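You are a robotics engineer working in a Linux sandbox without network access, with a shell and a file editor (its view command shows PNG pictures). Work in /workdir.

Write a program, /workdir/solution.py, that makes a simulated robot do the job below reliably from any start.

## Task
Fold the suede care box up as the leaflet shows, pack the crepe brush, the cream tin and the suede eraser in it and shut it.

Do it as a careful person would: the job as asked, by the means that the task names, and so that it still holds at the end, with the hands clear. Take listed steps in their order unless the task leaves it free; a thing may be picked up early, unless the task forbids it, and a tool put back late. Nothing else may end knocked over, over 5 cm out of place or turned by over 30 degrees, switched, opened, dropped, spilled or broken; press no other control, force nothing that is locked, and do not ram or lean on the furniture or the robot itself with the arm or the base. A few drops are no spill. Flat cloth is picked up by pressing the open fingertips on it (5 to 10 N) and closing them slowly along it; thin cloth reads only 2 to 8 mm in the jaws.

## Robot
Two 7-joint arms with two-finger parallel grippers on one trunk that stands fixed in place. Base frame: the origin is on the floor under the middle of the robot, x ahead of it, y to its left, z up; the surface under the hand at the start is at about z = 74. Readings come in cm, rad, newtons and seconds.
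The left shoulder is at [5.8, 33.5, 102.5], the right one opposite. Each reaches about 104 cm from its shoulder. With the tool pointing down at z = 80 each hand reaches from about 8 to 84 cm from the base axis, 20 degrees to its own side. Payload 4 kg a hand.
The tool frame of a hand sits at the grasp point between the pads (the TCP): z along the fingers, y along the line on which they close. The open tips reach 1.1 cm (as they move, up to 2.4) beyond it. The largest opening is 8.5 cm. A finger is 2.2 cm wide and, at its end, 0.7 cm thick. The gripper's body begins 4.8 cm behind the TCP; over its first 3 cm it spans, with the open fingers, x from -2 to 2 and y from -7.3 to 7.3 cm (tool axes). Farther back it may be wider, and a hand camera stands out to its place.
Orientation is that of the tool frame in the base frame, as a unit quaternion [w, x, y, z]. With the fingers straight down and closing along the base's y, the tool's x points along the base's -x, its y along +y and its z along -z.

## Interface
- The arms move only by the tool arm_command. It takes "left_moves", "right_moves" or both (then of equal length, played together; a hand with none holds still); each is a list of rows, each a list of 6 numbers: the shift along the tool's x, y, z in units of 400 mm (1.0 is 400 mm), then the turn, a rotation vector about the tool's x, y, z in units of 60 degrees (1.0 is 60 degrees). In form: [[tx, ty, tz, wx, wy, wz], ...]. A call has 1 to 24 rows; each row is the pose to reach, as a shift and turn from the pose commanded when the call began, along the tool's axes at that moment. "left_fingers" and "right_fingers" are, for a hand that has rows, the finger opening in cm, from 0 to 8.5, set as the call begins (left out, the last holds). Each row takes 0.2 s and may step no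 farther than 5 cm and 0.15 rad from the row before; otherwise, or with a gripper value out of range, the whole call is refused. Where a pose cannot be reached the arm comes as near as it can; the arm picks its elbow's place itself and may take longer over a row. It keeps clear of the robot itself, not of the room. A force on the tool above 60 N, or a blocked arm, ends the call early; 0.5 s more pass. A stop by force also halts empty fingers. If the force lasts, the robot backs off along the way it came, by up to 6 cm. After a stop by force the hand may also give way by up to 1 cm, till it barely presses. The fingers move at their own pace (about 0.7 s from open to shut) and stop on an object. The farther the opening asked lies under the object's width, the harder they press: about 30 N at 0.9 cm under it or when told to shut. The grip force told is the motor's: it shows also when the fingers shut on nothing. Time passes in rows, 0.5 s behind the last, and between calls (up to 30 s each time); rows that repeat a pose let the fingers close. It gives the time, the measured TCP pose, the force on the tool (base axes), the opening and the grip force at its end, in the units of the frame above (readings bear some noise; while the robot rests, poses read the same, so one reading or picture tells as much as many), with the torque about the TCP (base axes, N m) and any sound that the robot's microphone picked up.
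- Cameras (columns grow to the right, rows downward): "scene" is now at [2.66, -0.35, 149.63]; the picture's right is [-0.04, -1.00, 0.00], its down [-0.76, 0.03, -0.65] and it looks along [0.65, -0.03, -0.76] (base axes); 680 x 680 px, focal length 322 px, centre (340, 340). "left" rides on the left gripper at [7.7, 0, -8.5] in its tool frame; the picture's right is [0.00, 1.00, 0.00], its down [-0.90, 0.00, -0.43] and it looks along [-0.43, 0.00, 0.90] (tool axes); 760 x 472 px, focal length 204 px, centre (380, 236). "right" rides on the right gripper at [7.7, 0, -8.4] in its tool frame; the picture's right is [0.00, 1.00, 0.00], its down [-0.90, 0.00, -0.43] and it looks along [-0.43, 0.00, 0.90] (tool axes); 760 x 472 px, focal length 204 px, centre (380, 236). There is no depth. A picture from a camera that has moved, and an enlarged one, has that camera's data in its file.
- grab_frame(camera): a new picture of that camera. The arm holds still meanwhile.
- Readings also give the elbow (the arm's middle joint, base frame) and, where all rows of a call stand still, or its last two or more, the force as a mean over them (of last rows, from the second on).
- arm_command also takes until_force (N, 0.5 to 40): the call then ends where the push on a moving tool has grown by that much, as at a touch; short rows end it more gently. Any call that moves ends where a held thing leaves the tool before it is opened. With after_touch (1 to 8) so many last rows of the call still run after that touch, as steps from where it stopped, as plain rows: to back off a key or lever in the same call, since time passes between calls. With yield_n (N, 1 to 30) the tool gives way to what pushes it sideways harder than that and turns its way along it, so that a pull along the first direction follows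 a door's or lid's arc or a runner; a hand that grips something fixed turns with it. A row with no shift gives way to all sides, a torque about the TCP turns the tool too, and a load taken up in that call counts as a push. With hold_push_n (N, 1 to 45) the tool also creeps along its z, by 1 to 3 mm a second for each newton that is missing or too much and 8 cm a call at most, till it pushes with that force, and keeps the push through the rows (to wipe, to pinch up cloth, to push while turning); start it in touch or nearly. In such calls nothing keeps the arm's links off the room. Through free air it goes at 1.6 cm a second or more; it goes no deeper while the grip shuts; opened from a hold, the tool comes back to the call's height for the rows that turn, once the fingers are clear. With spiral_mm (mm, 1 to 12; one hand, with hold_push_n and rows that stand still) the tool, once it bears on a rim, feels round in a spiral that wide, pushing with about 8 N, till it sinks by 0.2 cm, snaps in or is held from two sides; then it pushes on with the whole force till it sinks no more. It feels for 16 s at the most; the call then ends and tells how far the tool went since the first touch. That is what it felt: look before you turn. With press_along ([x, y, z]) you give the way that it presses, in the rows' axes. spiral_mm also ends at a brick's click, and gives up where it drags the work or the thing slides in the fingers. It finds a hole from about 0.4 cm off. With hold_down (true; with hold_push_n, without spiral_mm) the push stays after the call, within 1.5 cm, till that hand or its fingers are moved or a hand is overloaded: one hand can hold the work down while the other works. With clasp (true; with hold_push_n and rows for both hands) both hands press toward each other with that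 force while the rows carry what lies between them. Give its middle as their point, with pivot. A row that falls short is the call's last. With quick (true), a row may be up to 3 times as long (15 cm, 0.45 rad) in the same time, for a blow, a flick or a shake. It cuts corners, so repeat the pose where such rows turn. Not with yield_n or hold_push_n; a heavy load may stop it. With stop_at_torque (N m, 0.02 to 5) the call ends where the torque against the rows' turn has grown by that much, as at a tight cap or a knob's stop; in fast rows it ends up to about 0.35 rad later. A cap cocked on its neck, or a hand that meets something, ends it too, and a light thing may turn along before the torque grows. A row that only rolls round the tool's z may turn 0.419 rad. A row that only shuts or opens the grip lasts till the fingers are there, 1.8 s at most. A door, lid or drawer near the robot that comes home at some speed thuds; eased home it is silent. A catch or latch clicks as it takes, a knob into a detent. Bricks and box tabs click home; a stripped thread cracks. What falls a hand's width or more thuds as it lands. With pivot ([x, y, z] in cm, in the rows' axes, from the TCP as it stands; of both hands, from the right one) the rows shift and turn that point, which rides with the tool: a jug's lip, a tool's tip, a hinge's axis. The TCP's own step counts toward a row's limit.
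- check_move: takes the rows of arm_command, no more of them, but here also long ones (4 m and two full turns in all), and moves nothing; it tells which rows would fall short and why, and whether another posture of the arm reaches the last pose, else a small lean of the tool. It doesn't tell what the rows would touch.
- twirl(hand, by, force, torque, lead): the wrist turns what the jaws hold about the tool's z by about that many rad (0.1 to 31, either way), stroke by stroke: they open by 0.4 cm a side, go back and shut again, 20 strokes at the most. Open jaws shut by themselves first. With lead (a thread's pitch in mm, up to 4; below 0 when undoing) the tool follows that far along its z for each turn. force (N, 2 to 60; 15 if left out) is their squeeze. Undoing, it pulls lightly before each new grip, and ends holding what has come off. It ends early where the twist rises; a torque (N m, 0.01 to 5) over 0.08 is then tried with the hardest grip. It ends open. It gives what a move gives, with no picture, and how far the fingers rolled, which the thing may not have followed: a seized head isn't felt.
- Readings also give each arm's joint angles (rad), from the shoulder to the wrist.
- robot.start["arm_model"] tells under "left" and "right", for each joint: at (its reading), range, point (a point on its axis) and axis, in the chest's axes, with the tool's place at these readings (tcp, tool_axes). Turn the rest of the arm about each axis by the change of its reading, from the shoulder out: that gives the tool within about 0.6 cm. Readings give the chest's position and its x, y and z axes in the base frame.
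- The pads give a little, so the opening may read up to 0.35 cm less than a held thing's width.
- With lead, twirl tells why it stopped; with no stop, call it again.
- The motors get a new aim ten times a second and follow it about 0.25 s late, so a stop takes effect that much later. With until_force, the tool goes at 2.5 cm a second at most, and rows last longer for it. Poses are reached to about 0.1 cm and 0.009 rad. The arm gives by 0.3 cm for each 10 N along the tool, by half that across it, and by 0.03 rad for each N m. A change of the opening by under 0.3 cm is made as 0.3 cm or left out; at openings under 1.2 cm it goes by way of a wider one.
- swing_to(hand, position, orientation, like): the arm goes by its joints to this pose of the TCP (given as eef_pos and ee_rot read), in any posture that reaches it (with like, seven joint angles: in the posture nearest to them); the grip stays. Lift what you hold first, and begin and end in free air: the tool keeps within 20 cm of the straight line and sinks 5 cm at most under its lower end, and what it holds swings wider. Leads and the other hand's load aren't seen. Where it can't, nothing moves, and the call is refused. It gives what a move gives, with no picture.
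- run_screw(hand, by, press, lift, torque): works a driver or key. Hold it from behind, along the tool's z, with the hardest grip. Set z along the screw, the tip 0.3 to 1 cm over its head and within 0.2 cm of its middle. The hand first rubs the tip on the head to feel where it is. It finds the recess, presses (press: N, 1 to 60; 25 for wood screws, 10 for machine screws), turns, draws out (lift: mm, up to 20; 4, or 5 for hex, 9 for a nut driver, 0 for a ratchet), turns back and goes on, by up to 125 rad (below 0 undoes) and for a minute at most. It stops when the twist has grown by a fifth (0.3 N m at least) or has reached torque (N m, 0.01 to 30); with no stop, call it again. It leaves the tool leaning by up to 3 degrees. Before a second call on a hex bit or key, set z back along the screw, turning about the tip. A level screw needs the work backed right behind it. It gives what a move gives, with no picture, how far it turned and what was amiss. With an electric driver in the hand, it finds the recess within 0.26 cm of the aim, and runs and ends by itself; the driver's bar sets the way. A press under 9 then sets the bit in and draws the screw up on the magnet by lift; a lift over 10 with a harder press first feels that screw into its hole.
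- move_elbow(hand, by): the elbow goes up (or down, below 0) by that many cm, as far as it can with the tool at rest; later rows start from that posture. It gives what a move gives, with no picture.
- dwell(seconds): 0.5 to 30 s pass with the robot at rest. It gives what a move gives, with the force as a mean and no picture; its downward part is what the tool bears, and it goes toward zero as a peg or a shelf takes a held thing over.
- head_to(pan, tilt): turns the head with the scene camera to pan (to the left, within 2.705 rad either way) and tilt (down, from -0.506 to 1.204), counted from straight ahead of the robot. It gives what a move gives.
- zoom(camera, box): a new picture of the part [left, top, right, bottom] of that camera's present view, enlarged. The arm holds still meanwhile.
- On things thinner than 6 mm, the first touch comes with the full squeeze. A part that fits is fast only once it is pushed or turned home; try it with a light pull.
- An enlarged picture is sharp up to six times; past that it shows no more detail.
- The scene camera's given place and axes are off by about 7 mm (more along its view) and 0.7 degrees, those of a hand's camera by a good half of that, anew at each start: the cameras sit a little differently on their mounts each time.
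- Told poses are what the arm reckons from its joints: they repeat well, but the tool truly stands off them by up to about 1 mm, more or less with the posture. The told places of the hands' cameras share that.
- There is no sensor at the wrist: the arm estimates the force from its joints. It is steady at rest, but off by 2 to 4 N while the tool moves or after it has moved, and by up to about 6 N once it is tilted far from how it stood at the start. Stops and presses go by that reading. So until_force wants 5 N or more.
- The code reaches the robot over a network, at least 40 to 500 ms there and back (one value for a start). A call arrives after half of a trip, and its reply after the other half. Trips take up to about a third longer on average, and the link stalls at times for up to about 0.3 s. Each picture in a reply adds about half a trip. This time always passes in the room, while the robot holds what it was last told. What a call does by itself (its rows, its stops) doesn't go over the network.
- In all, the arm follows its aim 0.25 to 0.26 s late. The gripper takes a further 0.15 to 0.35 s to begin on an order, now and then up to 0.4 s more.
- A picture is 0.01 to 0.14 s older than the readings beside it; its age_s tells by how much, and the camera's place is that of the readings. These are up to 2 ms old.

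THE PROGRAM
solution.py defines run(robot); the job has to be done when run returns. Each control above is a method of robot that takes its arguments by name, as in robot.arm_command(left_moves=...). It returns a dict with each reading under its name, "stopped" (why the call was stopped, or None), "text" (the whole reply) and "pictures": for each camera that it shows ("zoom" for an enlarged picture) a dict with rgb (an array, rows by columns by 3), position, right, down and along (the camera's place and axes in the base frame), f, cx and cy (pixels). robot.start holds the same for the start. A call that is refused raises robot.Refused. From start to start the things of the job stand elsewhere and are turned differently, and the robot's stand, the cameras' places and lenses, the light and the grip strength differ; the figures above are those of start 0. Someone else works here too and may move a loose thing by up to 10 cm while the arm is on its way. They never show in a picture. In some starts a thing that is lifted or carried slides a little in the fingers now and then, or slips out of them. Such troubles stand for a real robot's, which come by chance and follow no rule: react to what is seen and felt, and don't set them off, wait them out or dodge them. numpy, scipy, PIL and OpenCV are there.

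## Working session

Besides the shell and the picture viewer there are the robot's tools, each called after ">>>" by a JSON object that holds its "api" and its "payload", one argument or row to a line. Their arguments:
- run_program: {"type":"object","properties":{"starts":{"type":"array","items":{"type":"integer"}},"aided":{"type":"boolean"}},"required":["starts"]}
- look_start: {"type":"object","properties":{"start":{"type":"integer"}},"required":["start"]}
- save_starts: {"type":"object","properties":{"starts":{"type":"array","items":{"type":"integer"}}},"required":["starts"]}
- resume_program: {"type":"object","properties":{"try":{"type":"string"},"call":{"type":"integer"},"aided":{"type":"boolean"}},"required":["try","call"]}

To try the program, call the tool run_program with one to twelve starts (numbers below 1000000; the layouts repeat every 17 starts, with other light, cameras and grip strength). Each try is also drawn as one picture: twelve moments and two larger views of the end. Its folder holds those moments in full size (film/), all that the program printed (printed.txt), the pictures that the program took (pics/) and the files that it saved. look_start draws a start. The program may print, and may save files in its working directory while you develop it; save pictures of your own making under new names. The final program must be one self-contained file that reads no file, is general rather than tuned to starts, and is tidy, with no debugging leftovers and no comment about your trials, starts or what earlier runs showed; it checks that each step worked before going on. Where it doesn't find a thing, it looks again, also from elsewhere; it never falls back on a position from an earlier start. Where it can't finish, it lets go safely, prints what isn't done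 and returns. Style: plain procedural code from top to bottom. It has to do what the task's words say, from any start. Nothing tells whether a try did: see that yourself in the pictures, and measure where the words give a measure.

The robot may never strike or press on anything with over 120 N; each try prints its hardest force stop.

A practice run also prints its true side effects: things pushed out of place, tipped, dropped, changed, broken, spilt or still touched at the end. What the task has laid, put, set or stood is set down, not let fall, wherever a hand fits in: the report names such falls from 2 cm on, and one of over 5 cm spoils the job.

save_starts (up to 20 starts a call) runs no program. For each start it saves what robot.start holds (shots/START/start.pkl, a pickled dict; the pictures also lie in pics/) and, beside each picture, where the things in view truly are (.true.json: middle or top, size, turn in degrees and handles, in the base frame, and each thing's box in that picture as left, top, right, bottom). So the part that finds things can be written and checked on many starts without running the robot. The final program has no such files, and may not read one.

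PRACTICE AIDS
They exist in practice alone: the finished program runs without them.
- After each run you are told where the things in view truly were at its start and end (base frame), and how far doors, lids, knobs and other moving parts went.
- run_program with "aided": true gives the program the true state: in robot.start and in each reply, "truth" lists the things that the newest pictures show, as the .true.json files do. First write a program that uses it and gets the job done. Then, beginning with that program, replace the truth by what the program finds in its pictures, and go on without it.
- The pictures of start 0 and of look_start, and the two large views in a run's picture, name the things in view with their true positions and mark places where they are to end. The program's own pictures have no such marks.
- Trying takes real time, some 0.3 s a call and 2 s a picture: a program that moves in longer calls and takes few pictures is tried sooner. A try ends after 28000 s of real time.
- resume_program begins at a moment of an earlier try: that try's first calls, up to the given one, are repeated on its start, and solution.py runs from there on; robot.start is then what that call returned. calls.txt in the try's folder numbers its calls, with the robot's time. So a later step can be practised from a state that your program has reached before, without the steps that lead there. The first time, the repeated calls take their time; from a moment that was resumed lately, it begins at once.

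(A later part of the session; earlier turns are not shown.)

>>> {"api": "run_program", "payload": {
  "starts": [0,1,3,4,5,6,7,8,9,10,11,16],
  "aided": true
}}

```text
start 0: the program crashed; ended at 24 s after 6 calls; force stops 0; side effects: none; picture: runs/025_start0/film.png
truly, at the start (base frame, cm): suede care box middle [64.2, -14.8, 74.1], turned 179.0 degrees; crepe brush middle [79.6, 18.8, 75.3], turned 26.0 degrees; suede care box inside top [64.2, -15.0, 74.3], turned 179.0 degrees; cream tin middle [74.6, 9.2, 75.1], turned 177.0 degrees; suede eraser middle [63.7, 20.9, 74.9], turned -138.0 degrees; suede care box right side middle [52.9, -14.7, 74.1], turned to -0.0 degrees (shut 90.0, open 0.0); suede care box right front ear middle [53.1, -4.4, 74.1], turned to -0.0 degrees (shut 90.0, open 0.0); suede care box right back ear middle [52.8, -24.9, 74.1], turned to 0.0 degrees (shut 90.0, open 0.0); suede care box front wall middle [64.3, -4.6, 74.1], turned to -0.0 degrees (shut 90.0, open 0.0); suede care box back wall middle [64.0, -25.1, 74.1], turned to -0.0 degrees (shut 90.0, open 0.0); suede care box wall top middle [64.3, -1.7, 74.1], turned to -0.0 degrees (shut 90.0, open 0.0); suede care box inner wall middle [64.4, 1.1, 74.1], turned to -0.0 degrees (shut 90.0, open 0.0); suede care box right lid wing middle [53.8, -34.9, 74.1], turned to 0.0 degrees (shut 90.0, open 0.0); suede care box left side middle [75.4, -15.0, 74.1], turned to -0.0 degrees (shut 90.0, open 0.0); suede care box lid middle [63.9, -34.8, 74.1], turned to 0.0 degrees (shut 90.0, open 0.0); suede care box left front ear middle [75.5, -4.7, 74.1], turned to -0.0 degrees (shut 90.0, open 0.0)
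truly, at the end (base frame, cm): suede care box middle [64.2, -14.8, 74.1], turned 179.0 degrees; crepe brush middle [79.6, 18.8, 75.3], turned 26.0 degrees; suede care box inside top [64.2, -15.0, 74.3], turned 179.0 degrees; cream tin middle [74.6, 9.2, 75.1], turned 177.0 degrees; suede eraser middle [63.7, 20.9, 74.9], turned -138.0 degrees; suede care box right lid wing middle [53.8, -34.9, 74.1], turned to 0.0 degrees (shut 90.0, open 0.0); suede care box lid flap middle [63.8, -44.0, 74.1], turned to 0.0 degrees (shut 90.0, open 0.0)
truly, parts that move: suede care box right side turns from 90 (shut) to 0 (open) degrees: -0 at the start, -0 to -0 on the way, -0 at the end; suede care box right front ear turns from 90 (shut) to 0 (open) degrees: -0 at the start, -0 to -0 on the way, -0 at the end; suede care box right back ear turns from 90 (shut) to 0 (open) degrees: 0 at the start, 0 to 0 on the way, 0 at the end; suede care box front wall turns from 90 (shut) to 0 (open) degrees: -0 at the start, -0 to -0 on the way, -0 at the end; suede care box back wall turns from 90 (shut) to 0 (open) degrees: -0 at the start, -0 to -0 on the way, -0 at the end; suede care box wall top turns from 90 (shut) to 0 (open) degrees: -0 at the start, -0 to -0 on the way, -0 at the end; suede care box inner wall turns from 90 (shut) to 0 (open) degrees: -0 at the start, -0 to -0 on the way, -0 at the end; suede care box right lid wing turns from 90 (shut) to 0 (open) degrees: 0 at the start, 0 to 0 on the way, 0 at the end
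solution.py:144: RuntimeWarning: Mean of empty slice.
  a=np.angle(((Bc-Bc.mean())*np.conj(A-A.mean())).sum()); c=Bc.mean()-A.mean()*np.exp(1j*a)
  ret = ret.dtype.type(ret / rcount)
Traceback (most recent call last):
  File "solution.py", line 278, in run
    mv('right',(c+[*d,17],ori(az,lu,lv))); hsnap('right','view')
    ~~^^^^^^^^^^^^^^^^^^^^^^^^^^^^^^^^^^^
  File "solution.py", line 128, in mv
    def mv(h,w,f=None,**kw): return go(**{h:w,h[0]+'f':f},**kw)
                                    ~~^^^^^^^^^^^^^^^^^^^^^^^^^
  File "solution.py", line 50, in go
    S.r=S.robot.arm_command(**args)
        ~~~~~~~~~~~~~~~~~~~^^^^^^^^
  File "solution.py", line 91, in g
    dump(); S.n+=1; r=f(**kw)
                      ~^^^^^^
Refused: NaN is not a number from -3.75 to 3.75

start 1: the program ran to its end; ended at 64 s after 24 calls; force stops 0; side effects: none; picture: runs/025_start1/film.png
truly, at the start (base frame, cm): suede care box middle [62.3, -25.4, 74.1], turned 178.0 degrees; crepe brush middle [73.0, 2.0, 75.3], turned -142.0 degrees; suede care box inside top [62.3, -25.6, 74.3], turned 178.0 degrees; cream tin middle [87.2, 11.2, 75.1], turned -35.0 degrees; suede eraser middle [53.3, -1.1, 74.9], turned -130.0 degrees; suede care box right side middle [51.1, -25.0, 74.1], turned to -0.0 degrees (shut 90.0, open 0.0); suede care box right back ear middle [50.8, -35.2, 74.1], turned to 0.0 degrees (shut 90.0, open 0.0); suede care box right front ear middle [51.5, -14.8, 74.1], turned to -0.0 degrees (shut 90.0, open 0.0); suede care box inner wall middle [62.9, -9.5, 74.1], turned to -0.0 degrees (shut 90.0, open 0.0); suede care box back wall middle [62.0, -35.6, 74.1], turned to -0.0 degrees (shut 90.0, open 0.0); suede care box right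 lid wing middle [51.5, -45.3, 74.1], turned to 0.0 degrees (shut 90.0, open 0.0); suede care box wall top middle [62.8, -12.3, 74.1], turned to -0.0 degrees (shut 90.0, open 0.0); suede care box front wall middle [62.7, -15.2, 74.1], turned to -0.0 degrees (shut 90.0, open 0.0); suede care box lid middle [61.6, -45.3, 74.1], turned to 0.0 degrees (shut 90.0, open 0.0); suede care box left side middle [73.5, -25.8, 74.1], turned to -0.0 degrees (shut 90.0, open 0.0); suede care box left back ear middle [73.2, -36.0, 74.1], turned to 0.0 degrees (shut 90.0, open 0.0)
truly, at the end (base frame, cm): suede care box middle [57.7, -29.2, 74.1], turned 177.0 degrees; crepe brush middle [73.0, 2.0, 75.3], turned -142.0 degrees; suede care box inside top [57.7, -29.4, 74.3], turned 177.0 degrees; cream tin middle [87.2, 11.2, 75.1], turned -35.0 degrees; suede eraser middle [53.3, -1.1, 74.9], turned -130.0 degrees; suede care box back wall middle [57.2, -39.4, 74.2], turned to 0.0 degrees (shut 90.0, open 0.0); suede care box right back ear middle [46.0, -38.8, 74.2], turned to 0.0 degrees (shut 90.0, open 0.0); suede care box left back ear middle [68.3, -40.0, 74.2], turned to 0.0 degrees (shut 90.0, open 0.0); suede care box right side middle [46.5, -28.6, 74.2], turned to 0.0 degrees (shut 90.0, open 0.0); suede care box left side middle [68.9, -29.8, 74.2], turned to 0.0 degrees (shut 90.0, open 0.0); suede care box lid middle [56.7, -49.1, 74.2], turned to -0.0 degrees (shut 90.0, open 0.0); suede care box front wall middle [58.2, -19.0, 74.2], turned to 0.0 degrees (shut 90.0, open 0.0); suede care box right lid wing middle [46.5, -48.9, 74.2], turned to 0.0 degrees (shut 90.0, open 0.0); suede care box left lid wing middle [66.8, -50.0, 74.2], turned to 0.0 degrees (shut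 90.0, open 0.0); suede care box wall top middle [58.4, -16.1, 74.2], turned to 0.0 degrees (shut 90.0, open 0.0); suede care box right front ear middle [47.0, -18.4, 74.2], turned to 0.0 degrees (shut 90.0, open 0.0)
truly, parts that move: suede care box right side turns from 90 (shut) to 0 (open) degrees: -0 at the start, -0 to -0 on the way, 0 at the end; suede care box right back ear turns from 90 (shut) to 0 (open) degrees: 0 at the start, 0 to 0 on the way, 0 at the end; suede care box right front ear turns from 90 (shut) to 0 (open) degrees: -0 at the start, -0 to -0 on the way, 0 at the end; suede care box inner wall turns from 90 (shut) to 0 (open) degrees: -0 at the start, -0 to -0 on the way, -0 at the end; suede care box back wall turns from 90 (shut) to 0 (open) degrees: -0 at the start, -0 to -0 on the way, 0 at the end; suede care box right lid wing turns from 90 (shut) to 0 (open) degrees: 0 at the start, 0 to 0 on the way, 0 at the end; suede care box wall top turns from 90 (shut) to 0 (open) degrees: -0 at the start, -0 to -0 on the way, 0 at the end; suede care box front wall turns from 90 (shut) to 0 (open) degrees: -0 at the start, -0 to -0 on the way, 0 at the end

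start 3: the program crashed; ended at 19 s after 6 calls; force stops 0; side effects: none; picture: runs/025_start3/film.png
truly, at the start (base frame, cm): suede care box middle [63.2, -21.4, 74.1], turned 168.0 degrees; crepe brush middle [49.4, 13.2, 75.3], turned -159.0 degrees; suede care box inside top [63.2, -21.5, 74.3], turned 168.0 degrees; cream tin middle [62.3, 4.0, 75.1], turned 90.0 degrees; suede eraser middle [51.6, 1.5, 74.9], turned -59.0 degrees; suede care box lid middle [59.1, -40.8, 74.1], turned to 0.0 degrees (shut 90.0, open 0.0); suede care box right lid wing middle [49.1, -39.0, 74.1], turned to 0.0 degrees (shut 90.0, open 0.0); suede care box back wall middle [61.1, -31.4, 74.1], turned to -0.0 degrees (shut 90.0, open 0.0); suede care box right back ear middle [50.2, -29.0, 74.1], turned to 0.0 degrees (shut 90.0, open 0.0); suede care box lid flap middle [57.1, -49.9, 74.1], turned to 0.0 degrees (shut 90.0, open 0.0); suede care box left lid wing middle [68.9, -43.3, 74.1], turned to 0.0 degrees (shut 90.0, open 0.0); suede care box left back ear middle [72.1, -33.7, 74.1], turned to 0.0 degrees (shut 90.0, open 0.0); suede care box right side middle [52.3, -19.0, 74.1], turned to -0.0 degrees (shut 90.0, open 0.0); suede care box left side middle [74.2, -23.7, 74.1], turned to -0.0 degrees (shut 90.0, open 0.0); suede care box front wall middle [65.4, -11.4, 74.1], turned to -0.0 degrees (shut 90.0, open 0.0); suede care box right front ear middle [54.4, -9.0, 74.1], turned to -0.0 degrees (shut 90.0, open 0.0)
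truly, at the end (base frame, cm): suede care box middle [63.2, -21.4, 74.1], turned 168.0 degrees; crepe brush middle [49.4, 13.2, 75.3], turned -159.0 degrees; suede care box inside top [63.2, -21.5, 74.3], turned 168.0 degrees; cream tin middle [62.3, 4.0, 75.1], turned 90.0 degrees; suede eraser middle [51.6, 1.5, 74.9], turned -59.0 degrees; suede care box right lid wing middle [49.1, -39.0, 74.1], turned to 0.0 degrees (shut 90.0, open 0.0); suede care box lid flap middle [57.1, -49.9, 74.1], turned to 0.0 degrees (shut 90.0, open 0.0); suede care box lid middle [59.1, -40.8, 74.1], turned to 0.0 degrees (shut 90.0, open 0.0); suede care box right back ear middle [50.2, -29.0, 74.1], turned to 0.0 degrees (shut 90.0, open 0.0)
truly, parts that move: suede care box lid turns from 90 (shut) to 0 (open) degrees: 0 at the start, 0 to 0 on the way, 0 at the end; suede care box right lid wing turns from 90 (shut) to 0 (open) degrees: 0 at the start, 0 to 0 on the way, 0 at the end; suede care box back wall turns from 90 (shut) to 0 (open) degrees: -0 at the start, -0 to -0 on the way, -0 at the end; suede care box right back ear turns from 90 (shut) to 0 (open) degrees: 0 at the start, 0 to 0 on the way, 0 at the end; suede care box lid flap turns from 90 (shut) to 0 (open) degrees: 0 at the start, 0 to 0 on the way, 0 at the end; suede care box left lid wing turns from 90 (shut) to 0 (open) degrees: 0 at the start, 0 to 0 on the way, 0 at the end; suede care box left back ear turns from 90 (shut) to 0 (open) degrees: 0 at the start, 0 to 0 on the way, 0 at the end; suede care box right side turns from 90 (shut) to 0 (open) degrees: -0 at the start, -0 to -0 on the way, -0 at the end
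solution.py:144: RuntimeWarning: Mean of empty slice.
  a=np.angle(((Bc-Bc.mean())*np.conj(A-A.mean())).sum()); c=Bc.mean()-A.mean()*np.exp(1j*a)
  ret = ret.dtype.type(ret / rcount)
Traceback (most recent call last):
  File "solution.py", line 278, in run
    mv('right',(c+[*d,17],ori(az,lu,lv))); hsnap('right','view')
    ~~^^^^^^^^^^^^^^^^^^^^^^^^^^^^^^^^^^^
  File "solution.py", line 128, in mv
    def mv(h,w,f=None,**kw): return go(**{h:w,h[0]+'f':f},**kw)
                                    ~~^^^^^^^^^^^^^^^^^^^^^^^^^
  File "solution.py", line 50, in go
    S.r=S.robot.arm_command(**args)
        ~~~~~~~~~~~~~~~~~~~^^^^^^^^
  File "solution.py", line 91, in g
    dump(); S.n+=1; r=f(**kw)
                      ~^^^^^^
Refused: NaN is not a number from -3.75 to 3.75

start 4: the program crashed; ended at 23 s after 6 calls; force stops 0; side effects: none; picture: runs/025_start4/film.png
truly, at the start (base frame, cm): suede care box middle [62.0, -8.6, 74.1], turned 157.0 degrees; crepe brush middle [89.0, 11.1, 75.3], turned 163.0 degrees; suede care box inside top [61.9, -8.8, 74.3], turned 157.0 degrees; cream tin middle [68.4, 25.2, 75.1], turned 178.0 degrees; suede eraser middle [54.0, 20.5, 74.9], turned 46.0 degrees; suede care box right back ear middle [47.7, -13.6, 74.1], turned to 0.0 degrees (shut 90.0, open 0.0); suede care box back wall middle [58.0, -18.0, 74.1], turned to -0.0 degrees (shut 90.0, open 0.0); suede care box right lid wing middle [44.7, -23.2, 74.1], turned to 0.0 degrees (shut 90.0, open 0.0); suede care box lid middle [54.2, -27.0, 74.1], turned to -0.0 degrees (shut 90.0, open 0.0); suede care box right side middle [51.7, -4.2, 74.1], turned to -0.0 degrees (shut 90.0, open 0.0); suede care box right front ear middle [55.8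, 5.2, 74.1], turned to -0.0 degrees (shut 90.0, open 0.0); suede care box left back ear middle [68.3, -22.4, 74.1], turned to 0.0 degrees (shut 90.0, open 0.0); suede care box left lid wing middle [63.4, -31.3, 74.1], turned to 0.0 degrees (shut 90.0, open 0.0); suede care box lid flap middle [50.5, -35.5, 74.1], turned to 0.0 degrees (shut 90.0, open 0.0); suede care box left side middle [72.3, -13.1, 74.1], turned to -0.0 degrees (shut 90.0, open 0.0); suede care box front wall middle [66.1, 0.8, 74.1], turned to -0.0 degrees (shut 90.0, open 0.0)
truly, at the end (base frame, cm): suede care box middle [62.0, -8.6, 74.1], turned 157.0 degrees; crepe brush middle [89.0, 11.1, 75.3], turned 163.0 degrees; suede care box inside top [61.9, -8.8, 74.3], turned 157.0 degrees; cream tin middle [68.4, 25.2, 75.1], turned 178.0 degrees; suede eraser middle [54.0, 20.5, 74.9], turned 46.0 degrees; suede care box lid flap middle [50.5, -35.5, 74.1], turned to 0.0 degrees (shut 90.0, open 0.0); suede care box right lid wing middle [44.7, -23.2, 74.1], turned to 0.0 degrees (shut 90.0, open 0.0); suede care box lid middle [54.2, -27.0, 74.1], turned to -0.0 degrees (shut 90.0, open 0.0)
truly, parts that move: suede care box right back ear turns from 90 (shut) to 0 (open) degrees: 0 at the start, 0 to 0 on the way, 0 at the end; suede care box back wall turns from 90 (shut) to 0 (open) degrees: -0 at the start, -0 to -0 on the way, -0 at the end; suede care box right lid wing turns from 90 (shut) to 0 (open) degrees: 0 at the start, 0 to 0 on the way, 0 at the end; suede care box lid turns from 90 (shut) to 0 (open) degrees: -0 at the start, -0 to -0 on the way, -0 at the end; suede care box right side turns from 90 (shut) to 0 (open) degrees: -0 at the start, -0 to -0 on the way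, -0 at the end; suede care box right front ear turns from 90 (shut) to 0 (open) degrees: -0 at the start, -0 to -0 on the way, -0 at the end; suede care box left back ear turns from 90 (shut) to 0 (open) degrees: 0 at the start, 0 to 0 on the way, 0 at the end; suede care box left lid wing turns from 90 (shut) to 0 (open) degrees: 0 at the start, 0 to 0 on the way, 0 at the end
solution.py:144: RuntimeWarning: Mean of empty slice.
  a=np.angle(((Bc-Bc.mean())*np.conj(A-A.mean())).sum()); c=Bc.mean()-A.mean()*np.exp(1j*a)
  ret = ret.dtype.type(ret / rcount)
Traceback (most recent call last):
  File "solution.py", line 278, in run
    mv('right',(c+[*d,17],ori(az,lu,lv))); hsnap('right','view')
    ~~^^^^^^^^^^^^^^^^^^^^^^^^^^^^^^^^^^^
  File "solution.py", line 128, in mv
    def mv(h,w,f=None,**kw): return go(**{h:w,h[0]+'f':f},**kw)
                                    ~~^^^^^^^^^^^^^^^^^^^^^^^^^
  File "solution.py", line 50, in go
    S.r=S.robot.arm_command(**args)
        ~~~~~~~~~~~~~~~~~~~^^^^^^^^
  File "solution.py", line 91, in g
    dump(); S.n+=1; r=f(**kw)
                      ~^^^^^^
Refused: NaN is not a number from -3.75 to 3.75

start 5: the program crashed; ended at 23 s after 6 calls; force stops 0; side effects: none; picture: runs/025_start5/film.png
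truly, at the start (base frame, cm): suede care box middle [69.9, -14.6, 74.1], turned 148.0 degrees; crepe brush middle [70.3, 25.2, 75.3], turned -11.0 degrees; suede care box inside top [69.8, -14.7, 74.3], turned 148.0 degrees; cream tin middle [54.0, 21.1, 75.1], turned -64.0 degrees; suede eraser middle [58.0, 2.9, 74.9], turned 80.0 degrees; suede care box right lid wing middle [50.6, -26.4, 74.1], turned to 0.0 degrees (shut 90.0, open 0.0); suede care box right back ear middle [55.0, -17.3, 74.1], turned to 0.0 degrees (shut 90.0, open 0.0); suede care box lid middle [59.4, -31.5, 74.1], turned to 0.0 degrees (shut 90.0, open 0.0); suede care box back wall middle [64.5, -23.3, 74.1], turned to -0.0 degrees (shut 90.0, open 0.0); suede care box right side middle [60.3, -8.7, 74.1], turned to -0.0 degrees (shut 90.0, open 0.0); suede care box lid flap middle [54.6, -39.4, 74.1], turned to 0.0 degrees (shut 90.0, open 0.0); suede care box left lid wing middle [67.9, -37.1, 74.1], turned to 0.0 degrees (shut 90.0, open 0.0); suede care box left back ear middle [74.1, -29.1, 74.1], turned to 0.0 degrees (shut 90.0, open 0.0); suede care box right front ear middle [65.7, 0.1, 74.1], turned to -0.0 degrees (shut 90.0, open 0.0); suede care box left side middle [79.4, -20.4, 74.1], turned to -0.0 degrees (shut 90.0, open 0.0); suede care box front wall middle [75.3, -5.8, 74.1], turned to -0.0 degrees (shut 90.0, open 0.0)
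truly, at the end (base frame, cm): suede care box middle [69.9, -14.6, 74.1], turned 148.0 degrees; crepe brush middle [70.3, 25.2, 75.3], turned -11.0 degrees; suede care box inside top [69.8, -14.7, 74.3], turned 148.0 degrees; cream tin middle [54.0, 21.1, 75.1], turned -64.0 degrees; suede eraser middle [58.0, 2.9, 74.9], turned 80.0 degrees; suede care box lid flap middle [54.6, -39.4, 74.1], turned to 0.0 degrees (shut 90.0, open 0.0); suede care box right lid wing middle [50.6, -26.4, 74.1], turned to 0.0 degrees (shut 90.0, open 0.0); pincushion middle [59.0, -81.0, 75.5], turned -90.0 degrees; suede care box lid middle [59.4, -31.5, 74.1], turned to 0.0 degrees (shut 90.0, open 0.0)
truly, parts that move: suede care box right lid wing turns from 90 (shut) to 0 (open) degrees: 0 at the start, 0 to 0 on the way, 0 at the end; suede care box right back ear turns from 90 (shut) to 0 (open) degrees: 0 at the start, 0 to 0 on the way, 0 at the end; suede care box lid turns from 90 (shut) to 0 (open) degrees: 0 at the start, 0 to 0 on the way, 0 at the end; suede care box back wall turns from 90 (shut) to 0 (open) degrees: -0 at the start, -0 to -0 on the way, -0 at the end; suede care box right side turns from 90 (shut) to 0 (open) degrees: -0 at the start, -0 to -0 on the way, -0 at the end; suede care box lid flap turns from 90 (shut) to 0 (open) degrees: 0 at the start, 0 to 0 on the way, 0 at the end; suede care box left lid wing turns from 90 (shut) to 0 (open) degrees: 0 at the start, 0 to 0 on the way, 0 at the end; suede care box left back ear turns from 90 (shut) to 0 (open) degrees: 0 at the start, 0 to 0 on the way, 0 at the end
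solution.py:144: RuntimeWarning: Mean of empty slice.
  a=np.angle(((Bc-Bc.mean())*np.conj(A-A.mean())).sum()); c=Bc.mean()-A.mean()*np.exp(1j*a)
  ret = ret.dtype.type(ret / rcount)
Traceback (most recent call last):
  File "solution.py", line 278, in run
    mv('right',(c+[*d,17],ori(az,lu,lv))); hsnap('right','view')
    ~~^^^^^^^^^^^^^^^^^^^^^^^^^^^^^^^^^^^
  File "solution.py", line 128, in mv
    def mv(h,w,f=None,**kw): return go(**{h:w,h[0]+'f':f},**kw)
                                    ~~^^^^^^^^^^^^^^^^^^^^^^^^^
  File "solution.py", line 50, in go
    S.r=S.robot.arm_command(**args)
        ~~~~~~~~~~~~~~~~~~~^^^^^^^^
  File "solution.py", line 91, in g
    dump(); S.n+=1; r=f(**kw)
                      ~^^^^^^
Refused: NaN is not a number from -3.75 to 3.75

start 6: the program crashed; ended at 24 s after 6 calls; force stops 0; side effects: none; picture: runs/025_start6/film.png
truly, at the start (base frame, cm): suede care box middle [57.7, -1.5, 74.1], turned 167.0 degrees; crepe brush middle [74.9, 19.2, 75.3], turned -165.0 degrees; suede care box inside top [57.7, -1.7, 74.3], turned 167.0 degrees; cream tin middle [67.6, 29.5, 75.1], turned 36.0 degrees; suede eraser middle [82.0, -2.2, 74.9], turned 172.0 degrees; suede care box back wall middle [55.4, -11.5, 74.1], turned to -0.0 degrees (shut 90.0, open 0.0); suede care box lid middle [53.3, -20.9, 74.1], turned to -0.0 degrees (shut 90.0, open 0.0); suede care box right back ear middle [44.5, -9.0, 74.1], turned to 0.0 degrees (shut 90.0, open 0.0); suede care box right lid wing middle [43.3, -19.0, 74.1], turned to 0.0 degrees (shut 90.0, open 0.0); suede care box left back ear middle [66.4, -13.9, 74.1], turned to 0.0 degrees (shut 90.0, open 0.0); suede care box left lid wing middle [63.1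, -23.5, 74.1], turned to 0.0 degrees (shut 90.0, open 0.0); suede care box right side middle [46.8, 1.0, 74.1], turned to -0.0 degrees (shut 90.0, open 0.0); suede care box lid flap middle [51.3, -30.0, 74.1], turned to 0.0 degrees (shut 90.0, open 0.0); suede care box left side middle [68.6, -4.0, 74.1], turned to -0.0 degrees (shut 90.0, open 0.0); suede care box front wall middle [59.9, 8.5, 74.1], turned to -0.0 degrees (shut 90.0, open 0.0); suede care box right front ear middle [49.0, 11.0, 74.1], turned to -0.0 degrees (shut 90.0, open 0.0)
truly, at the end (base frame, cm): suede care box middle [57.7, -1.5, 74.1], turned 167.0 degrees; crepe brush middle [74.9, 19.2, 75.3], turned -165.0 degrees; suede care box inside top [57.7, -1.7, 74.3], turned 167.0 degrees; cream tin middle [67.6, 29.5, 75.1], turned 36.0 degrees; suede eraser middle [82.0, -2.2, 74.9], turned 172.0 degrees; suede care box lid flap middle [51.3, -30.0, 74.1], turned to 0.0 degrees (shut 90.0, open 0.0); pincushion middle [59.0, -76.0, 75.5], turned -90.0 degrees
truly, parts that move: suede care box back wall turns from 90 (shut) to 0 (open) degrees: -0 at the start, -0 to -0 on the way, -0 at the end; suede care box lid turns from 90 (shut) to 0 (open) degrees: -0 at the start, -0 to -0 on the way, -0 at the end; suede care box right back ear turns from 90 (shut) to 0 (open) degrees: 0 at the start, 0 to 0 on the way, 0 at the end; suede care box right lid wing turns from 90 (shut) to 0 (open) degrees: 0 at the start, 0 to 0 on the way, 0 at the end; suede care box left back ear turns from 90 (shut) to 0 (open) degrees: 0 at the start, 0 to 0 on the way, 0 at the end; suede care box left lid wing turns from 90 (shut) to 0 (open) degrees: 0 at the start, 0 to 0 on the way, 0 at the end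; suede care box right side turns from 90 (shut) to 0 (open) degrees: -0 at the start, -0 to -0 on the way, -0 at the end; suede care box lid flap turns from 90 (shut) to 0 (open) degrees: 0 at the start, 0 to 0 on the way, 0 at the end
solution.py:144: RuntimeWarning: Mean of empty slice.
  a=np.angle(((Bc-Bc.mean())*np.conj(A-A.mean())).sum()); c=Bc.mean()-A.mean()*np.exp(1j*a)
  ret = ret.dtype.type(ret / rcount)
Traceback (most recent call last):
  File "solution.py", line 278, in run
    mv('right',(c+[*d,17],ori(az,lu,lv))); hsnap('right','view')
    ~~^^^^^^^^^^^^^^^^^^^^^^^^^^^^^^^^^^^
  File "solution.py", line 128, in mv
    def mv(h,w,f=None,**kw): return go(**{h:w,h[0]+'f':f},**kw)
                                    ~~^^^^^^^^^^^^^^^^^^^^^^^^^
  File "solution.py", line 50, in go
    S.r=S.robot.arm_command(**args)
        ~~~~~~~~~~~~~~~~~~~^^^^^^^^
  File "solution.py", line 91, in g
    dump(); S.n+=1; r=f(**kw)
                      ~^^^^^^
Refused: NaN is not a number from -3.75 to 3.75

start 7: the program crashed; ended at 23 s after 6 calls; force stops 0; side effects: none; picture: runs/025_start7/film.png
truly, at the start (base frame, cm): suede care box middle [64.2, -6.2, 74.1], turned 165.0 degrees; crepe brush middle [90.8, 24.3, 75.3], turned 52.0 degrees; suede care box inside top [64.1, -6.4, 74.3], turned 165.0 degrees; cream tin middle [77.8, 16.7, 75.1], turned 68.0 degrees; suede eraser middle [67.9, 20.6, 74.9], turned 151.0 degrees; suede care box right lid wing middle [49.0, -23.1, 74.1], turned to 0.0 degrees (shut 90.0, open 0.0); suede care box right back ear middle [50.7, -13.1, 74.1], turned to 0.0 degrees (shut 90.0, open 0.0); suede care box lid middle [58.9, -25.5, 74.1], turned to -0.0 degrees (shut 90.0, open 0.0); suede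 care box back wall middle [61.5, -16.1, 74.1], turned to -0.0 degrees (shut 90.0, open 0.0); suede care box right side middle [53.3, -3.3, 74.1], turned to -0.0 degrees (shut 90.0, open 0.0); suede care box right front ear middle [56.0, 6.6, 74.1], turned to -0.0 degrees (shut 90.0, open 0.0); suede care box lid flap middle [56.5, -34.4, 74.1], turned to 0.0 degrees (shut 90.0, open 0.0); suede care box left lid wing middle [68.6, -28.4, 74.1], turned to 0.0 degrees (shut 90.0, open 0.0); suede care box left back ear middle [72.3, -19.0, 74.1], turned to 0.0 degrees (shut 90.0, open 0.0); suede care box inner wall middle [68.4, 9.2, 74.1], turned to -0.0 degrees (shut 90.0, open 0.0); suede care box wall top middle [67.6, 6.4, 74.1], turned to -0.0 degrees (shut 90.0, open 0.0)
truly, at the end (base frame, cm): suede care box middle [64.2, -6.2, 74.1], turned 165.0 degrees; crepe brush middle [90.8, 24.3, 75.3], turned 52.0 degrees; suede care box inside top [64.1, -6.4, 74.3], turned 165.0 degrees; cream tin middle [77.8, 16.7, 75.1], turned 68.0 degrees; suede eraser middle [67.9, 20.6, 74.9], turned 151.0 degrees; suede care box lid flap middle [56.5, -34.4, 74.1], turned to 0.0 degrees (shut 90.0, open 0.0); pincushion middle [64.0, -71.0, 75.5], turned -90.0 degrees
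truly, parts that move: suede care box right lid wing turns from 90 (shut) to 0 (open) degrees: 0 at the start, 0 to 0 on the way, 0 at the end; suede care box right back ear turns from 90 (shut) to 0 (open) degrees: 0 at the start, 0 to 0 on the way, 0 at the end; suede care box lid turns from 90 (shut) to 0 (open) degrees: -0 at the start, -0 to -0 on the way, -0 at the end; suede care box back wall turns from 90 (shut) to 0 (open) degrees: -0 at the start, -0 to -0 on the way, -0 at the end; suede care box right side turns from 90 (shut) to 0 (open) degrees: -0 at the start, -0 to -0 on the way, -0 at the end; suede care box right front ear turns from 90 (shut) to 0 (open) degrees: -0 at the start, -0 to -0 on the way, -0 at the end; suede care box lid flap turns from 90 (shut) to 0 (open) degrees: 0 at the start, 0 to 0 on the way, 0 at the end; suede care box left lid wing turns from 90 (shut) to 0 (open) degrees: 0 at the start, 0 to 0 on the way, 0 at the end
solution.py:144: RuntimeWarning: Mean of empty slice.
  a=np.angle(((Bc-Bc.mean())*np.conj(A-A.mean())).sum()); c=Bc.mean()-A.mean()*np.exp(1j*a)
  ret = ret.dtype.type(ret / rcount)
Traceback (most recent call last):
  File "solution.py", line 278, in run
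    mv('right',(c+[*d,17],ori(az,lu,lv))); hsnap('right','view')
    ~~^^^^^^^^^^^^^^^^^^^^^^^^^^^^^^^^^^^
  File "solution.py", line 128, in mv
    def mv(h,w,f=None,**kw): return go(**{h:w,h[0]+'f':f},**kw)
                                    ~~^^^^^^^^^^^^^^^^^^^^^^^^^
  File "solution.py", line 50, in go
    S.r=S.robot.arm_command(**args)
        ~~~~~~~~~~~~~~~~~~~^^^^^^^^
  File "solution.py", line 91, in g
    dump(); S.n+=1; r=f(**kw)
                      ~^^^^^^
Refused: NaN is not a number from -3.75 to 3.75

start 8: the program crashed; ended at 24 s after 6 calls; force stops 0; side effects: none; picture: runs/025_start8/film.png
truly, at the start (base frame, cm): suede care box middle [66.2, -25.7, 74.1], turned 166.0 degrees; crepe brush middle [65.3, 2.9, 75.3], turned 103.0 degrees; suede care box inside top [66.2, -25.9, 74.3], turned 166.0 degrees; cream tin middle [51.8, 3.8, 75.1], turned -150.0 degrees; suede eraser middle [56.9, 15.4, 74.9], turned -91.0 degrees; suede care box right back ear middle [52.9, -32.8, 74.1], turned to 0.0 degrees (shut 90.0, open 0.0); suede care box right side middle [55.4, -23.0, 74.1], turned to -0.0 degrees (shut 90.0, open 0.0); suede care box right lid wing middle [51.4, -42.9, 74.1], turned to 0.0 degrees (shut 90.0, open 0.0); suede care box right front ear middle [57.9, -13.0, 74.1], turned to -0.0 degrees (shut 90.0, open 0.0); suede care box back wall middle [63.7, -35.6, 74.1], turned to -0.0 degrees (shut 90.0, open 0.0); suede care box lid middle [61.4, -45.0, 74.1], turned to 0.0 degrees (shut 90.0, open 0.0); suede care box front wall middle [68.7, -15.8, 74.1], turned to -0.0 degrees (shut 90.0, open 0.0); suede care box wall top middle [69.4, -13.0, 74.1], turned to -0.0 degrees (shut 90.0, open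 0.0); suede care box inner wall middle [70.1, -10.2, 74.1], turned to -0.0 degrees (shut 90.0, open 0.0); suede care box lid flap middle [59.1, -54.0, 74.1], turned to 0.0 degrees (shut 90.0, open 0.0); suede care box left back ear middle [74.6, -38.3, 74.1], turned to 0.0 degrees (shut 90.0, open 0.0)
truly, at the end (base frame, cm): suede care box middle [66.2, -25.7, 74.1], turned 166.0 degrees; crepe brush middle [65.3, 2.9, 75.3], turned 103.0 degrees; suede care box inside top [66.2, -25.9, 74.3], turned 166.0 degrees; cream tin middle [51.8, 3.8, 75.1], turned -150.0 degrees; suede eraser middle [56.9, 15.4, 74.9], turned -91.0 degrees; suede care box right lid wing middle [51.4, -42.9, 74.1], turned to 0.0 degrees (shut 90.0, open 0.0); suede care box lid flap middle [59.1, -54.0, 74.1], turned to 0.0 degrees (shut 90.0, open 0.0); suede care box right back ear middle [52.9, -32.8, 74.1], turned to 0.0 degrees (shut 90.0, open 0.0); suede care box lid middle [61.4, -45.0, 74.1], turned to 0.0 degrees (shut 90.0, open 0.0)
truly, parts that move: suede care box right back ear turns from 90 (shut) to 0 (open) degrees: 0 at the start, 0 to 0 on the way, 0 at the end; suede care box right side turns from 90 (shut) to 0 (open) degrees: -0 at the start, -0 to -0 on the way, -0 at the end; suede care box right lid wing turns from 90 (shut) to 0 (open) degrees: 0 at the start, 0 to 0 on the way, 0 at the end; suede care box right front ear turns from 90 (shut) to 0 (open) degrees: -0 at the start, -0 to -0 on the way, -0 at the end; suede care box back wall turns from 90 (shut) to 0 (open) degrees: -0 at the start, -0 to -0 on the way, -0 at the end; suede care box lid turns from 90 (shut) to 0 (open) degrees: 0 at the start, 0 to 0 on the way, 0 at the end; suede care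 box front wall turns from 90 (shut) to 0 (open) degrees: -0 at the start, -0 to -0 on the way, -0 at the end; suede care box wall top turns from 90 (shut) to 0 (open) degrees: -0 at the start, -0 to -0 on the way, -0 at the end
solution.py:144: RuntimeWarning: Mean of empty slice.
  a=np.angle(((Bc-Bc.mean())*np.conj(A-A.mean())).sum()); c=Bc.mean()-A.mean()*np.exp(1j*a)
  ret = ret.dtype.type(ret / rcount)
Traceback (most recent call last):
  File "solution.py", line 278, in run
    mv('right',(c+[*d,17],ori(az,lu,lv))); hsnap('right','view')
    ~~^^^^^^^^^^^^^^^^^^^^^^^^^^^^^^^^^^^
  File "solution.py", line 128, in mv
    def mv(h,w,f=None,**kw): return go(**{h:w,h[0]+'f':f},**kw)
                                    ~~^^^^^^^^^^^^^^^^^^^^^^^^^
  File "solution.py", line 50, in go
    S.r=S.robot.arm_command(**args)
        ~~~~~~~~~~~~~~~~~~~^^^^^^^^
  File "solution.py", line 91, in g
    dump(); S.n+=1; r=f(**kw)
                      ~^^^^^^
Refused: NaN is not a number from -3.75 to 3.75

start 9: the program crashed; ended at 26 s after 6 calls; force stops 0; side effects: none; picture: runs/025_start9/film.png
truly, at the start (base frame, cm): suede care box middle [61.3, -15.5, 74.1], turned -178.0 degrees; crepe brush middle [83.7, 2.4, 75.3], turned 105.0 degrees; suede care box inside top [61.3, -15.6, 74.3], turned -178.0 degrees; cream tin middle [69.4, 25.9, 75.1], turned 131.0 degrees; suede eraser middle [53.1, 18.9, 74.9], turned -159.0 degrees; suede care box right side middle [50.1, -15.8, 74.1], turned to -0.0 degrees (shut 90.0, open 0.0); suede care box right back ear middle [50.5, -26.0, 74.1], turned to 0.0 degrees (shut 90.0, open 0.0); suede care box right front ear middle [49.8, -5.6, 74.1], turned to -0.0 degrees (shut 90.0, open 0.0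); suede care box back wall middle [61.7, -25.7, 74.1], turned to -0.0 degrees (shut 90.0, open 0.0); suede care box front wall middle [61.0, -5.3, 74.1], turned to -0.0 degrees (shut 90.0, open 0.0); suede care box right lid wing middle [51.8, -36.0, 74.1], turned to 0.0 degrees (shut 90.0, open 0.0); suede care box wall top middle [60.9, -2.4, 74.1], turned to -0.0 degrees (shut 90.0, open 0.0); suede care box lid middle [62.0, -35.4, 74.1], turned to 0.0 degrees (shut 90.0, open 0.0); suede care box inner wall middle [60.8, 0.5, 74.1], turned to -0.0 degrees (shut 90.0, open 0.0); suede care box left side middle [72.5, -15.1, 74.1], turned to -0.0 degrees (shut 90.0, open 0.0); suede care box left back ear middle [72.8, -25.3, 74.1], turned to 0.0 degrees (shut 90.0, open 0.0)
truly, at the end (base frame, cm): suede care box middle [61.3, -15.5, 74.1], turned -178.0 degrees; crepe brush middle [83.7, 2.4, 75.3], turned 105.0 degrees; suede care box inside top [61.3, -15.6, 74.3], turned -178.0 degrees; cream tin middle [69.4, 25.9, 75.1], turned 131.0 degrees; suede eraser middle [53.1, 18.9, 74.9], turned -159.0 degrees; suede care box right lid wing middle [51.8, -36.0, 74.1], turned to 0.0 degrees (shut 90.0, open 0.0); suede care box lid flap middle [62.3, -44.6, 74.1], turned to 0.0 degrees (shut 90.0, open 0.0); suede care box right back ear middle [50.5, -26.0, 74.1], turned to 0.0 degrees (shut 90.0, open 0.0); pincushion middle [59.0, -81.0, 75.5], turned -90.0 degrees; suede care box lid middle [62.0, -35.4, 74.1], turned to 0.0 degrees (shut 90.0, open 0.0)
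truly, parts that move: suede care box right side turns from 90 (shut) to 0 (open) degrees: -0 at the start, -0 to -0 on the way, -0 at the end; suede care box right back ear turns from 90 (shut) to 0 (open) degrees: 0 at the start, 0 to 0 on the way, 0 at the end; suede care box right front ear turns from 90 (shut) to 0 (open) degrees: -0 at the start, -0 to -0 on the way, -0 at the end; suede care box back wall turns from 90 (shut) to 0 (open) degrees: -0 at the start, -0 to -0 on the way, -0 at the end; suede care box front wall turns from 90 (shut) to 0 (open) degrees: -0 at the start, -0 to -0 on the way, -0 at the end; suede care box right lid wing turns from 90 (shut) to 0 (open) degrees: 0 at the start, 0 to 0 on the way, 0 at the end; suede care box wall top turns from 90 (shut) to 0 (open) degrees: -0 at the start, -0 to -0 on the way, -0 at the end; suede care box lid turns from 90 (shut) to 0 (open) degrees: 0 at the start, 0 to 0 on the way, 0 at the end
solution.py:144: RuntimeWarning: Mean of empty slice.
  a=np.angle(((Bc-Bc.mean())*np.conj(A-A.mean())).sum()); c=Bc.mean()-A.mean()*np.exp(1j*a)
  ret = ret.dtype.type(ret / rcount)
Traceback (most recent call last):
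  File "solution.py", line 278, in run
    mv('right',(c+[*d,17],ori(az,lu,lv))); hsnap('right','view')
    ~~^^^^^^^^^^^^^^^^^^^^^^^^^^^^^^^^^^^
  File "solution.py", line 128, in mv
    def mv(h,w,f=None,**kw): return go(**{h:w,h[0]+'f':f},**kw)
                                    ~~^^^^^^^^^^^^^^^^^^^^^^^^^
  File "solution.py", line 50, in go
    S.r=S.robot.arm_command(**args)
        ~~~~~~~~~~~~~~~~~~~^^^^^^^^
  File "solution.py", line 91, in g
    dump(); S.n+=1; r=f(**kw)
                      ~^^^^^^
Refused: NaN is not a number from -3.75 to 3.75

start 10: the program crashed; ended at 24 s after 6 calls; force stops 0; side effects: none; picture: runs/025_start10/film.png
truly, at the start (base frame, cm): suede care box middle [64.3, -10.4, 74.1], turned 169.0 degrees; crepe brush middle [50.1, 14.1, 75.3], turned 157.0 degrees; suede care box inside top [64.3, -10.6, 74.3], turned 169.0 degrees; cream tin middle [64.6, 15.4, 75.1], turned 18.0 degrees; suede eraser middle [55.8, 27.2, 74.9], turned 47.0 degrees; suede care box right back ear middle [51.4, -18.3, 74.1], turned to 0.0 degrees (shut 90.0, open 0.0); suede care box right lid wing middle [50.5, -28.4, 74.1], turned to 0.0 degrees (shut 90.0, open 0.0); suede care box right side middle [53.3, -8.3, 74.1], turned to -0.0 degrees (shut 90.0, open 0.0); suede care box back wall middle [62.3, -20.5, 74.1], turned to -0.0 degrees (shut 90.0, open 0.0); suede care box lid middle [60.5, -30.0, 74.1], turned to 0.0 degrees (shut 90.0, open 0.0); suede care box right front ear middle [55.3, 1.8, 74.1], turned to -0.0 degrees (shut 90.0, open 0.0); suede care box lid flap middle [58.7, -39.1, 74.1], turned to 0.0 degrees (shut 90.0, open 0.0); suede care box left back ear middle [73.3, -22.6, 74.1],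 turned to 0.0 degrees (shut 90.0, open 0.0); suede care box front wall middle [66.3, -0.4, 74.1], turned to -0.0 degrees (shut 90.0, open 0.0); suede care box left lid wing middle [70.4, -32.3, 74.1], turned to 0.0 degrees (shut 90.0, open 0.0); suede care box left side middle [75.3, -12.6, 74.1], turned to -0.0 degrees (shut 90.0, open 0.0)
truly, at the end (base frame, cm): suede care box middle [64.3, -10.4, 74.1], turned 169.0 degrees; crepe brush middle [50.1, 14.1, 75.3], turned 157.0 degrees; suede care box inside top [64.3, -10.6, 74.3], turned 169.0 degrees; cream tin middle [64.6, 15.4, 75.1], turned 18.0 degrees; suede eraser middle [55.8, 27.2, 74.9], turned 47.0 degrees; suede care box lid flap middle [58.7, -39.1, 74.1], turned to 0.0 degrees (shut 90.0, open 0.0); pincushion middle [59.0, -76.0, 75.5], turned -90.0 degrees; suede care box right lid wing middle [50.5, -28.4, 74.1], turned to 0.0 degrees (shut 90.0, open 0.0)
truly, parts that move: suede care box right back ear turns from 90 (shut) to 0 (open) degrees: 0 at the start, 0 to 0 on the way, 0 at the end; suede care box right lid wing turns from 90 (shut) to 0 (open) degrees: 0 at the start, 0 to 0 on the way, 0 at the end; suede care box right side turns from 90 (shut) to 0 (open) degrees: -0 at the start, -0 to -0 on the way, -0 at the end; suede care box back wall turns from 90 (shut) to 0 (open) degrees: -0 at the start, -0 to -0 on the way, -0 at the end; suede care box lid turns from 90 (shut) to 0 (open) degrees: 0 at the start, 0 to 0 on the way, 0 at the end; suede care box right front ear turns from 90 (shut) to 0 (open) degrees: -0 at the start, -0 to -0 on the way, -0 at the end; suede care box lid flap turns from 90 (shut) to 0 (open) degrees: 0 at the start, 0 to 0 on the way, 0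 at the end; suede care box left back ear turns from 90 (shut) to 0 (open) degrees: 0 at the start, 0 to 0 on the way, 0 at the end
solution.py:144: RuntimeWarning: Mean of empty slice.
  a=np.angle(((Bc-Bc.mean())*np.conj(A-A.mean())).sum()); c=Bc.mean()-A.mean()*np.exp(1j*a)
  ret = ret.dtype.type(ret / rcount)
Traceback (most recent call last):
  File "solution.py", line 278, in run
    mv('right',(c+[*d,17],ori(az,lu,lv))); hsnap('right','view')
    ~~^^^^^^^^^^^^^^^^^^^^^^^^^^^^^^^^^^^
  File "solution.py", line 128, in mv
    def mv(h,w,f=None,**kw): return go(**{h:w,h[0]+'f':f},**kw)
                                    ~~^^^^^^^^^^^^^^^^^^^^^^^^^
  File "solution.py", line 50, in go
    S.r=S.robot.arm_command(**args)
        ~~~~~~~~~~~~~~~~~~~^^^^^^^^
  File "solution.py", line 91, in g
    dump(); S.n+=1; r=f(**kw)
                      ~^^^^^^
Refused: NaN is not a number from -3.75 to 3.75

start 11: the program crashed; ended at 23 s after 6 calls; force stops 0; side effects: none; picture: runs/025_start11/film.png
truly, at the start (base frame, cm): suede care box middle [64.7, -22.1, 74.1], turned -157.0 degrees; crepe brush middle [86.1, 10.1, 75.3], turned 164.0 degrees; suede care box inside top [64.8, -22.2, 74.3], turned -157.0 degrees; cream tin middle [67.8, 19.2, 75.1], turned 83.0 degrees; suede eraser middle [62.5, 7.9, 74.9], turned -145.0 degrees; suede care box right front ear middle [50.4, -16.9, 74.1], turned to -0.0 degrees (shut 90.0, open 0.0); suede care box right side middle [54.4, -26.4, 74.1], turned to -0.0 degrees (shut 90.0, open 0.0); suede care box front wall middle [60.8, -12.7, 74.1], turned to -0.0 degrees (shut 90.0, open 0.0); suede care box wall top middle [59.7, -10.0, 74.1], turned to -0.0 degrees (shut 90.0, open 0.0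); suede care box inner wall middle [58.6, -7.4, 74.1], turned to -0.0 degrees (shut 90.0, open 0.0); suede care box right back ear middle [58.3, -35.8, 74.1], turned to 0.0 degrees (shut 90.0, open 0.0); suede care box back wall middle [68.7, -31.5, 74.1], turned to -0.0 degrees (shut 90.0, open 0.0); suede care box left front ear middle [71.1, -8.3, 74.1], turned to -0.0 degrees (shut 90.0, open 0.0); suede care box left side middle [75.1, -17.8, 74.1], turned to -0.0 degrees (shut 90.0, open 0.0); suede care box right lid wing middle [63.2, -44.7, 74.1], turned to 0.0 degrees (shut 90.0, open 0.0); suede care box left back ear middle [79.0, -27.2, 74.1], turned to 0.0 degrees (shut 90.0, open 0.0)
truly, at the end (base frame, cm): suede care box middle [64.7, -22.1, 74.1], turned -157.0 degrees; crepe brush middle [86.1, 10.1, 75.3], turned 164.0 degrees; suede care box inside top [64.8, -22.2, 74.3], turned -157.0 degrees; cream tin middle [67.8, 19.2, 75.1], turned 83.0 degrees; suede eraser middle [62.5, 7.9, 74.9], turned -145.0 degrees; suede care box right lid wing middle [63.2, -44.7, 74.1], turned to 0.0 degrees (shut 90.0, open 0.0); suede care box right back ear middle [58.3, -35.8, 74.1], turned to 0.0 degrees (shut 90.0, open 0.0)
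truly, parts that move: suede care box right front ear turns from 90 (shut) to 0 (open) degrees: -0 at the start, -0 to -0 on the way, -0 at the end; suede care box right side turns from 90 (shut) to 0 (open) degrees: -0 at the start, -0 to -0 on the way, -0 at the end; suede care box front wall turns from 90 (shut) to 0 (open) degrees: -0 at the start, -0 to -0 on the way, -0 at the end; suede care box wall top turns from 90 (shut) to 0 (open) degrees: -0 at the start, -0 to -0 on the way, -0 at the end; suede care box inner wall turns from 90 (shut) to 0 (open) degrees: -0 at the start, -0 to -0 on the way, -0 at the end; suede care box right back ear turns from 90 (shut) to 0 (open) degrees: 0 at the start, 0 to 0 on the way, 0 at the end; suede care box back wall turns from 90 (shut) to 0 (open) degrees: -0 at the start, -0 to -0 on the way, -0 at the end; suede care box left front ear turns from 90 (shut) to 0 (open) degrees: -0 at the start, -0 to -0 on the way, -0 at the end
solution.py:144: RuntimeWarning: Mean of empty slice.
  a=np.angle(((Bc-Bc.mean())*np.conj(A-A.mean())).sum()); c=Bc.mean()-A.mean()*np.exp(1j*a)
  ret = ret.dtype.type(ret / rcount)
Traceback (most recent call last):
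  File "solution.py", line 278, in run
    mv('right',(c+[*d,17],ori(az,lu,lv))); hsnap('right','view')
    ~~^^^^^^^^^^^^^^^^^^^^^^^^^^^^^^^^^^^
  File "solution.py", line 128, in mv
    def mv(h,w,f=None,**kw): return go(**{h:w,h[0]+'f':f},**kw)
                                    ~~^^^^^^^^^^^^^^^^^^^^^^^^^
  File "solution.py", line 50, in go
    S.r=S.robot.arm_command(**args)
        ~~~~~~~~~~~~~~~~~~~^^^^^^^^
  File "solution.py", line 91, in g
    dump(); S.n+=1; r=f(**kw)
                      ~^^^^^^
Refused: NaN is not a number from -3.75 to 3.75

start 16: the program crashed; ended at 25 s after 6 calls; force stops 0; side effects: none; picture: runs/025_start16/film.png
truly, at the start (base frame, cm): suede care box middle [65.9, -22.9, 74.1], turned -159.0 degrees; crepe brush middle [72.9, 4.4, 75.3], turned 167.0 degrees; suede care box inside top [65.9, -23.0, 74.3], turned -159.0 degrees; cream tin middle [66.6, 17.1, 75.1], turned 52.0 degrees; suede eraser middle [57.5, 9.9, 74.9], turned 78.0 degrees; suede care box right side middle [55.4, -26.9, 74.1], turned to -0.0 degrees (shut 90.0, open 0.0); suede care box right front ear middle [51.7, -17.4, 74.1], turned to -0.0 degrees (shut 90.0, open 0.0); suede care box right back ear middle [59.1, -36.4, 74.1], turned to 0.0 degrees (shut 90.0, open 0.0); suede care box front wall middle [62.2, -13.3, 74.1], turned to -0.0 degrees (shut 90.0, open 0.0); suede care box wall top middle [61.1, -10.6, 74.1], turned to -0.0 degrees (shut 90.0, open 0.0); suede care box inner wall middle [60.1, -8.0, 74.1], turned to -0.0 degrees (shut 90.0, open 0.0); suede care box back wall middle [69.6, -32.4, 74.1], turned to -0.0 degrees (shut 90.0, open 0.0); suede care box right lid wing middle [63.7, -45.4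, 74.1], turned to 0.0 degrees (shut 90.0, open 0.0); suede care box left side middle [76.3, -18.8, 74.1], turned to -0.0 degrees (shut 90.0, open 0.0); suede care box left front ear middle [72.6, -9.2, 74.1], turned to -0.0 degrees (shut 90.0, open 0.0); suede care box lid middle [73.1, -41.4, 74.1], turned to 0.0 degrees (shut 90.0, open 0.0)
truly, at the end (base frame, cm): suede care box middle [65.9, -22.9, 74.1], turned -159.0 degrees; crepe brush middle [72.9, 4.4, 75.3], turned 167.0 degrees; suede care box inside top [65.9, -23.0, 74.3], turned -159.0 degrees; cream tin middle [66.6, 17.1, 75.1], turned 52.0 degrees; suede eraser middle [57.5, 9.9, 74.9], turned 78.0 degrees; suede care box right back ear middle [59.1, -36.4, 74.1], turned to 0.0 degrees (shut 90.0, open 0.0); suede care box right lid wing middle [63.7, -45.4, 74.1], turned to 0.0 degrees (shut 90.0, open 0.0)
truly, parts that move: suede care box right side turns from 90 (shut) to 0 (open) degrees: -0 at the start, -0 to -0 on the way, -0 at the end; suede care box right front ear turns from 90 (shut) to 0 (open) degrees: -0 at the start, -0 to -0 on the way, -0 at the end; suede care box right back ear turns from 90 (shut) to 0 (open) degrees: 0 at the start, 0 to 0 on the way, 0 at the end; suede care box front wall turns from 90 (shut) to 0 (open) degrees: -0 at the start, -0 to -0 on the way, -0 at the end; suede care box wall top turns from 90 (shut) to 0 (open) degrees: -0 at the start, -0 to -0 on the way, -0 at the end; suede care box inner wall turns from 90 (shut) to 0 (open) degrees: -0 at the start, -0 to -0 on the way, -0 at the end; suede care box back wall turns from 90 (shut) to 0 (open) degrees: -0 at the start, -0 to -0 on the way, -0 at the end; suede care box right lid wing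 turns from 90 (shut) to 0 (open) degrees: 0 at the start, 0 to 0 on the way, 0 at the end
solution.py:144: RuntimeWarning: Mean of empty slice.
  a=np.angle(((Bc-Bc.mean())*np.conj(A-A.mean())).sum()); c=Bc.mean()-A.mean()*np.exp(1j*a)
  ret = ret.dtype.type(ret / rcount)
Traceback (most recent call last):
  File "solution.py", line 278, in run
    mv('right',(c+[*d,17],ori(az,lu,lv))); hsnap('right','view')
    ~~^^^^^^^^^^^^^^^^^^^^^^^^^^^^^^^^^^^
  File "solution.py", line 128, in mv
    def mv(h,w,f=None,**kw): return go(**{h:w,h[0]+'f':f},**kw)
                                    ~~^^^^^^^^^^^^^^^^^^^^^^^^^
  File "solution.py", line 50, in go
    S.r=S.robot.arm_command(**args)
        ~~~~~~~~~~~~~~~~~~~^^^^^^^^
  File "solution.py", line 91, in g
    dump(); S.n+=1; r=f(**kw)
                      ~^^^^^^
Refused: NaN is not a number from -3.75 to 3.75
```

```bash
cd /workdir; for d in $(ls -d runs/* | tail -12); do echo $d; grep -E "DRAG|<" $d/log.txt | cut -c1-200; done
```

```text
runs/025_start0
runs/025_start1
DRAG [-5.69 -0.06  0.01] [-4.71 -0.02  0.  ] [4.55, -0.81, 6.85]
DRAG [ 0.01 -4.7   0.01] [ 0.05 -3.8   0.  ] [1.66, 5.55, 8.74]
runs/025_start10
runs/025_start11
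runs/025_start16
runs/025_start3
runs/025_start4
runs/025_start5
runs/025_start6
runs/025_start7
runs/025_start8
runs/025_start9
```

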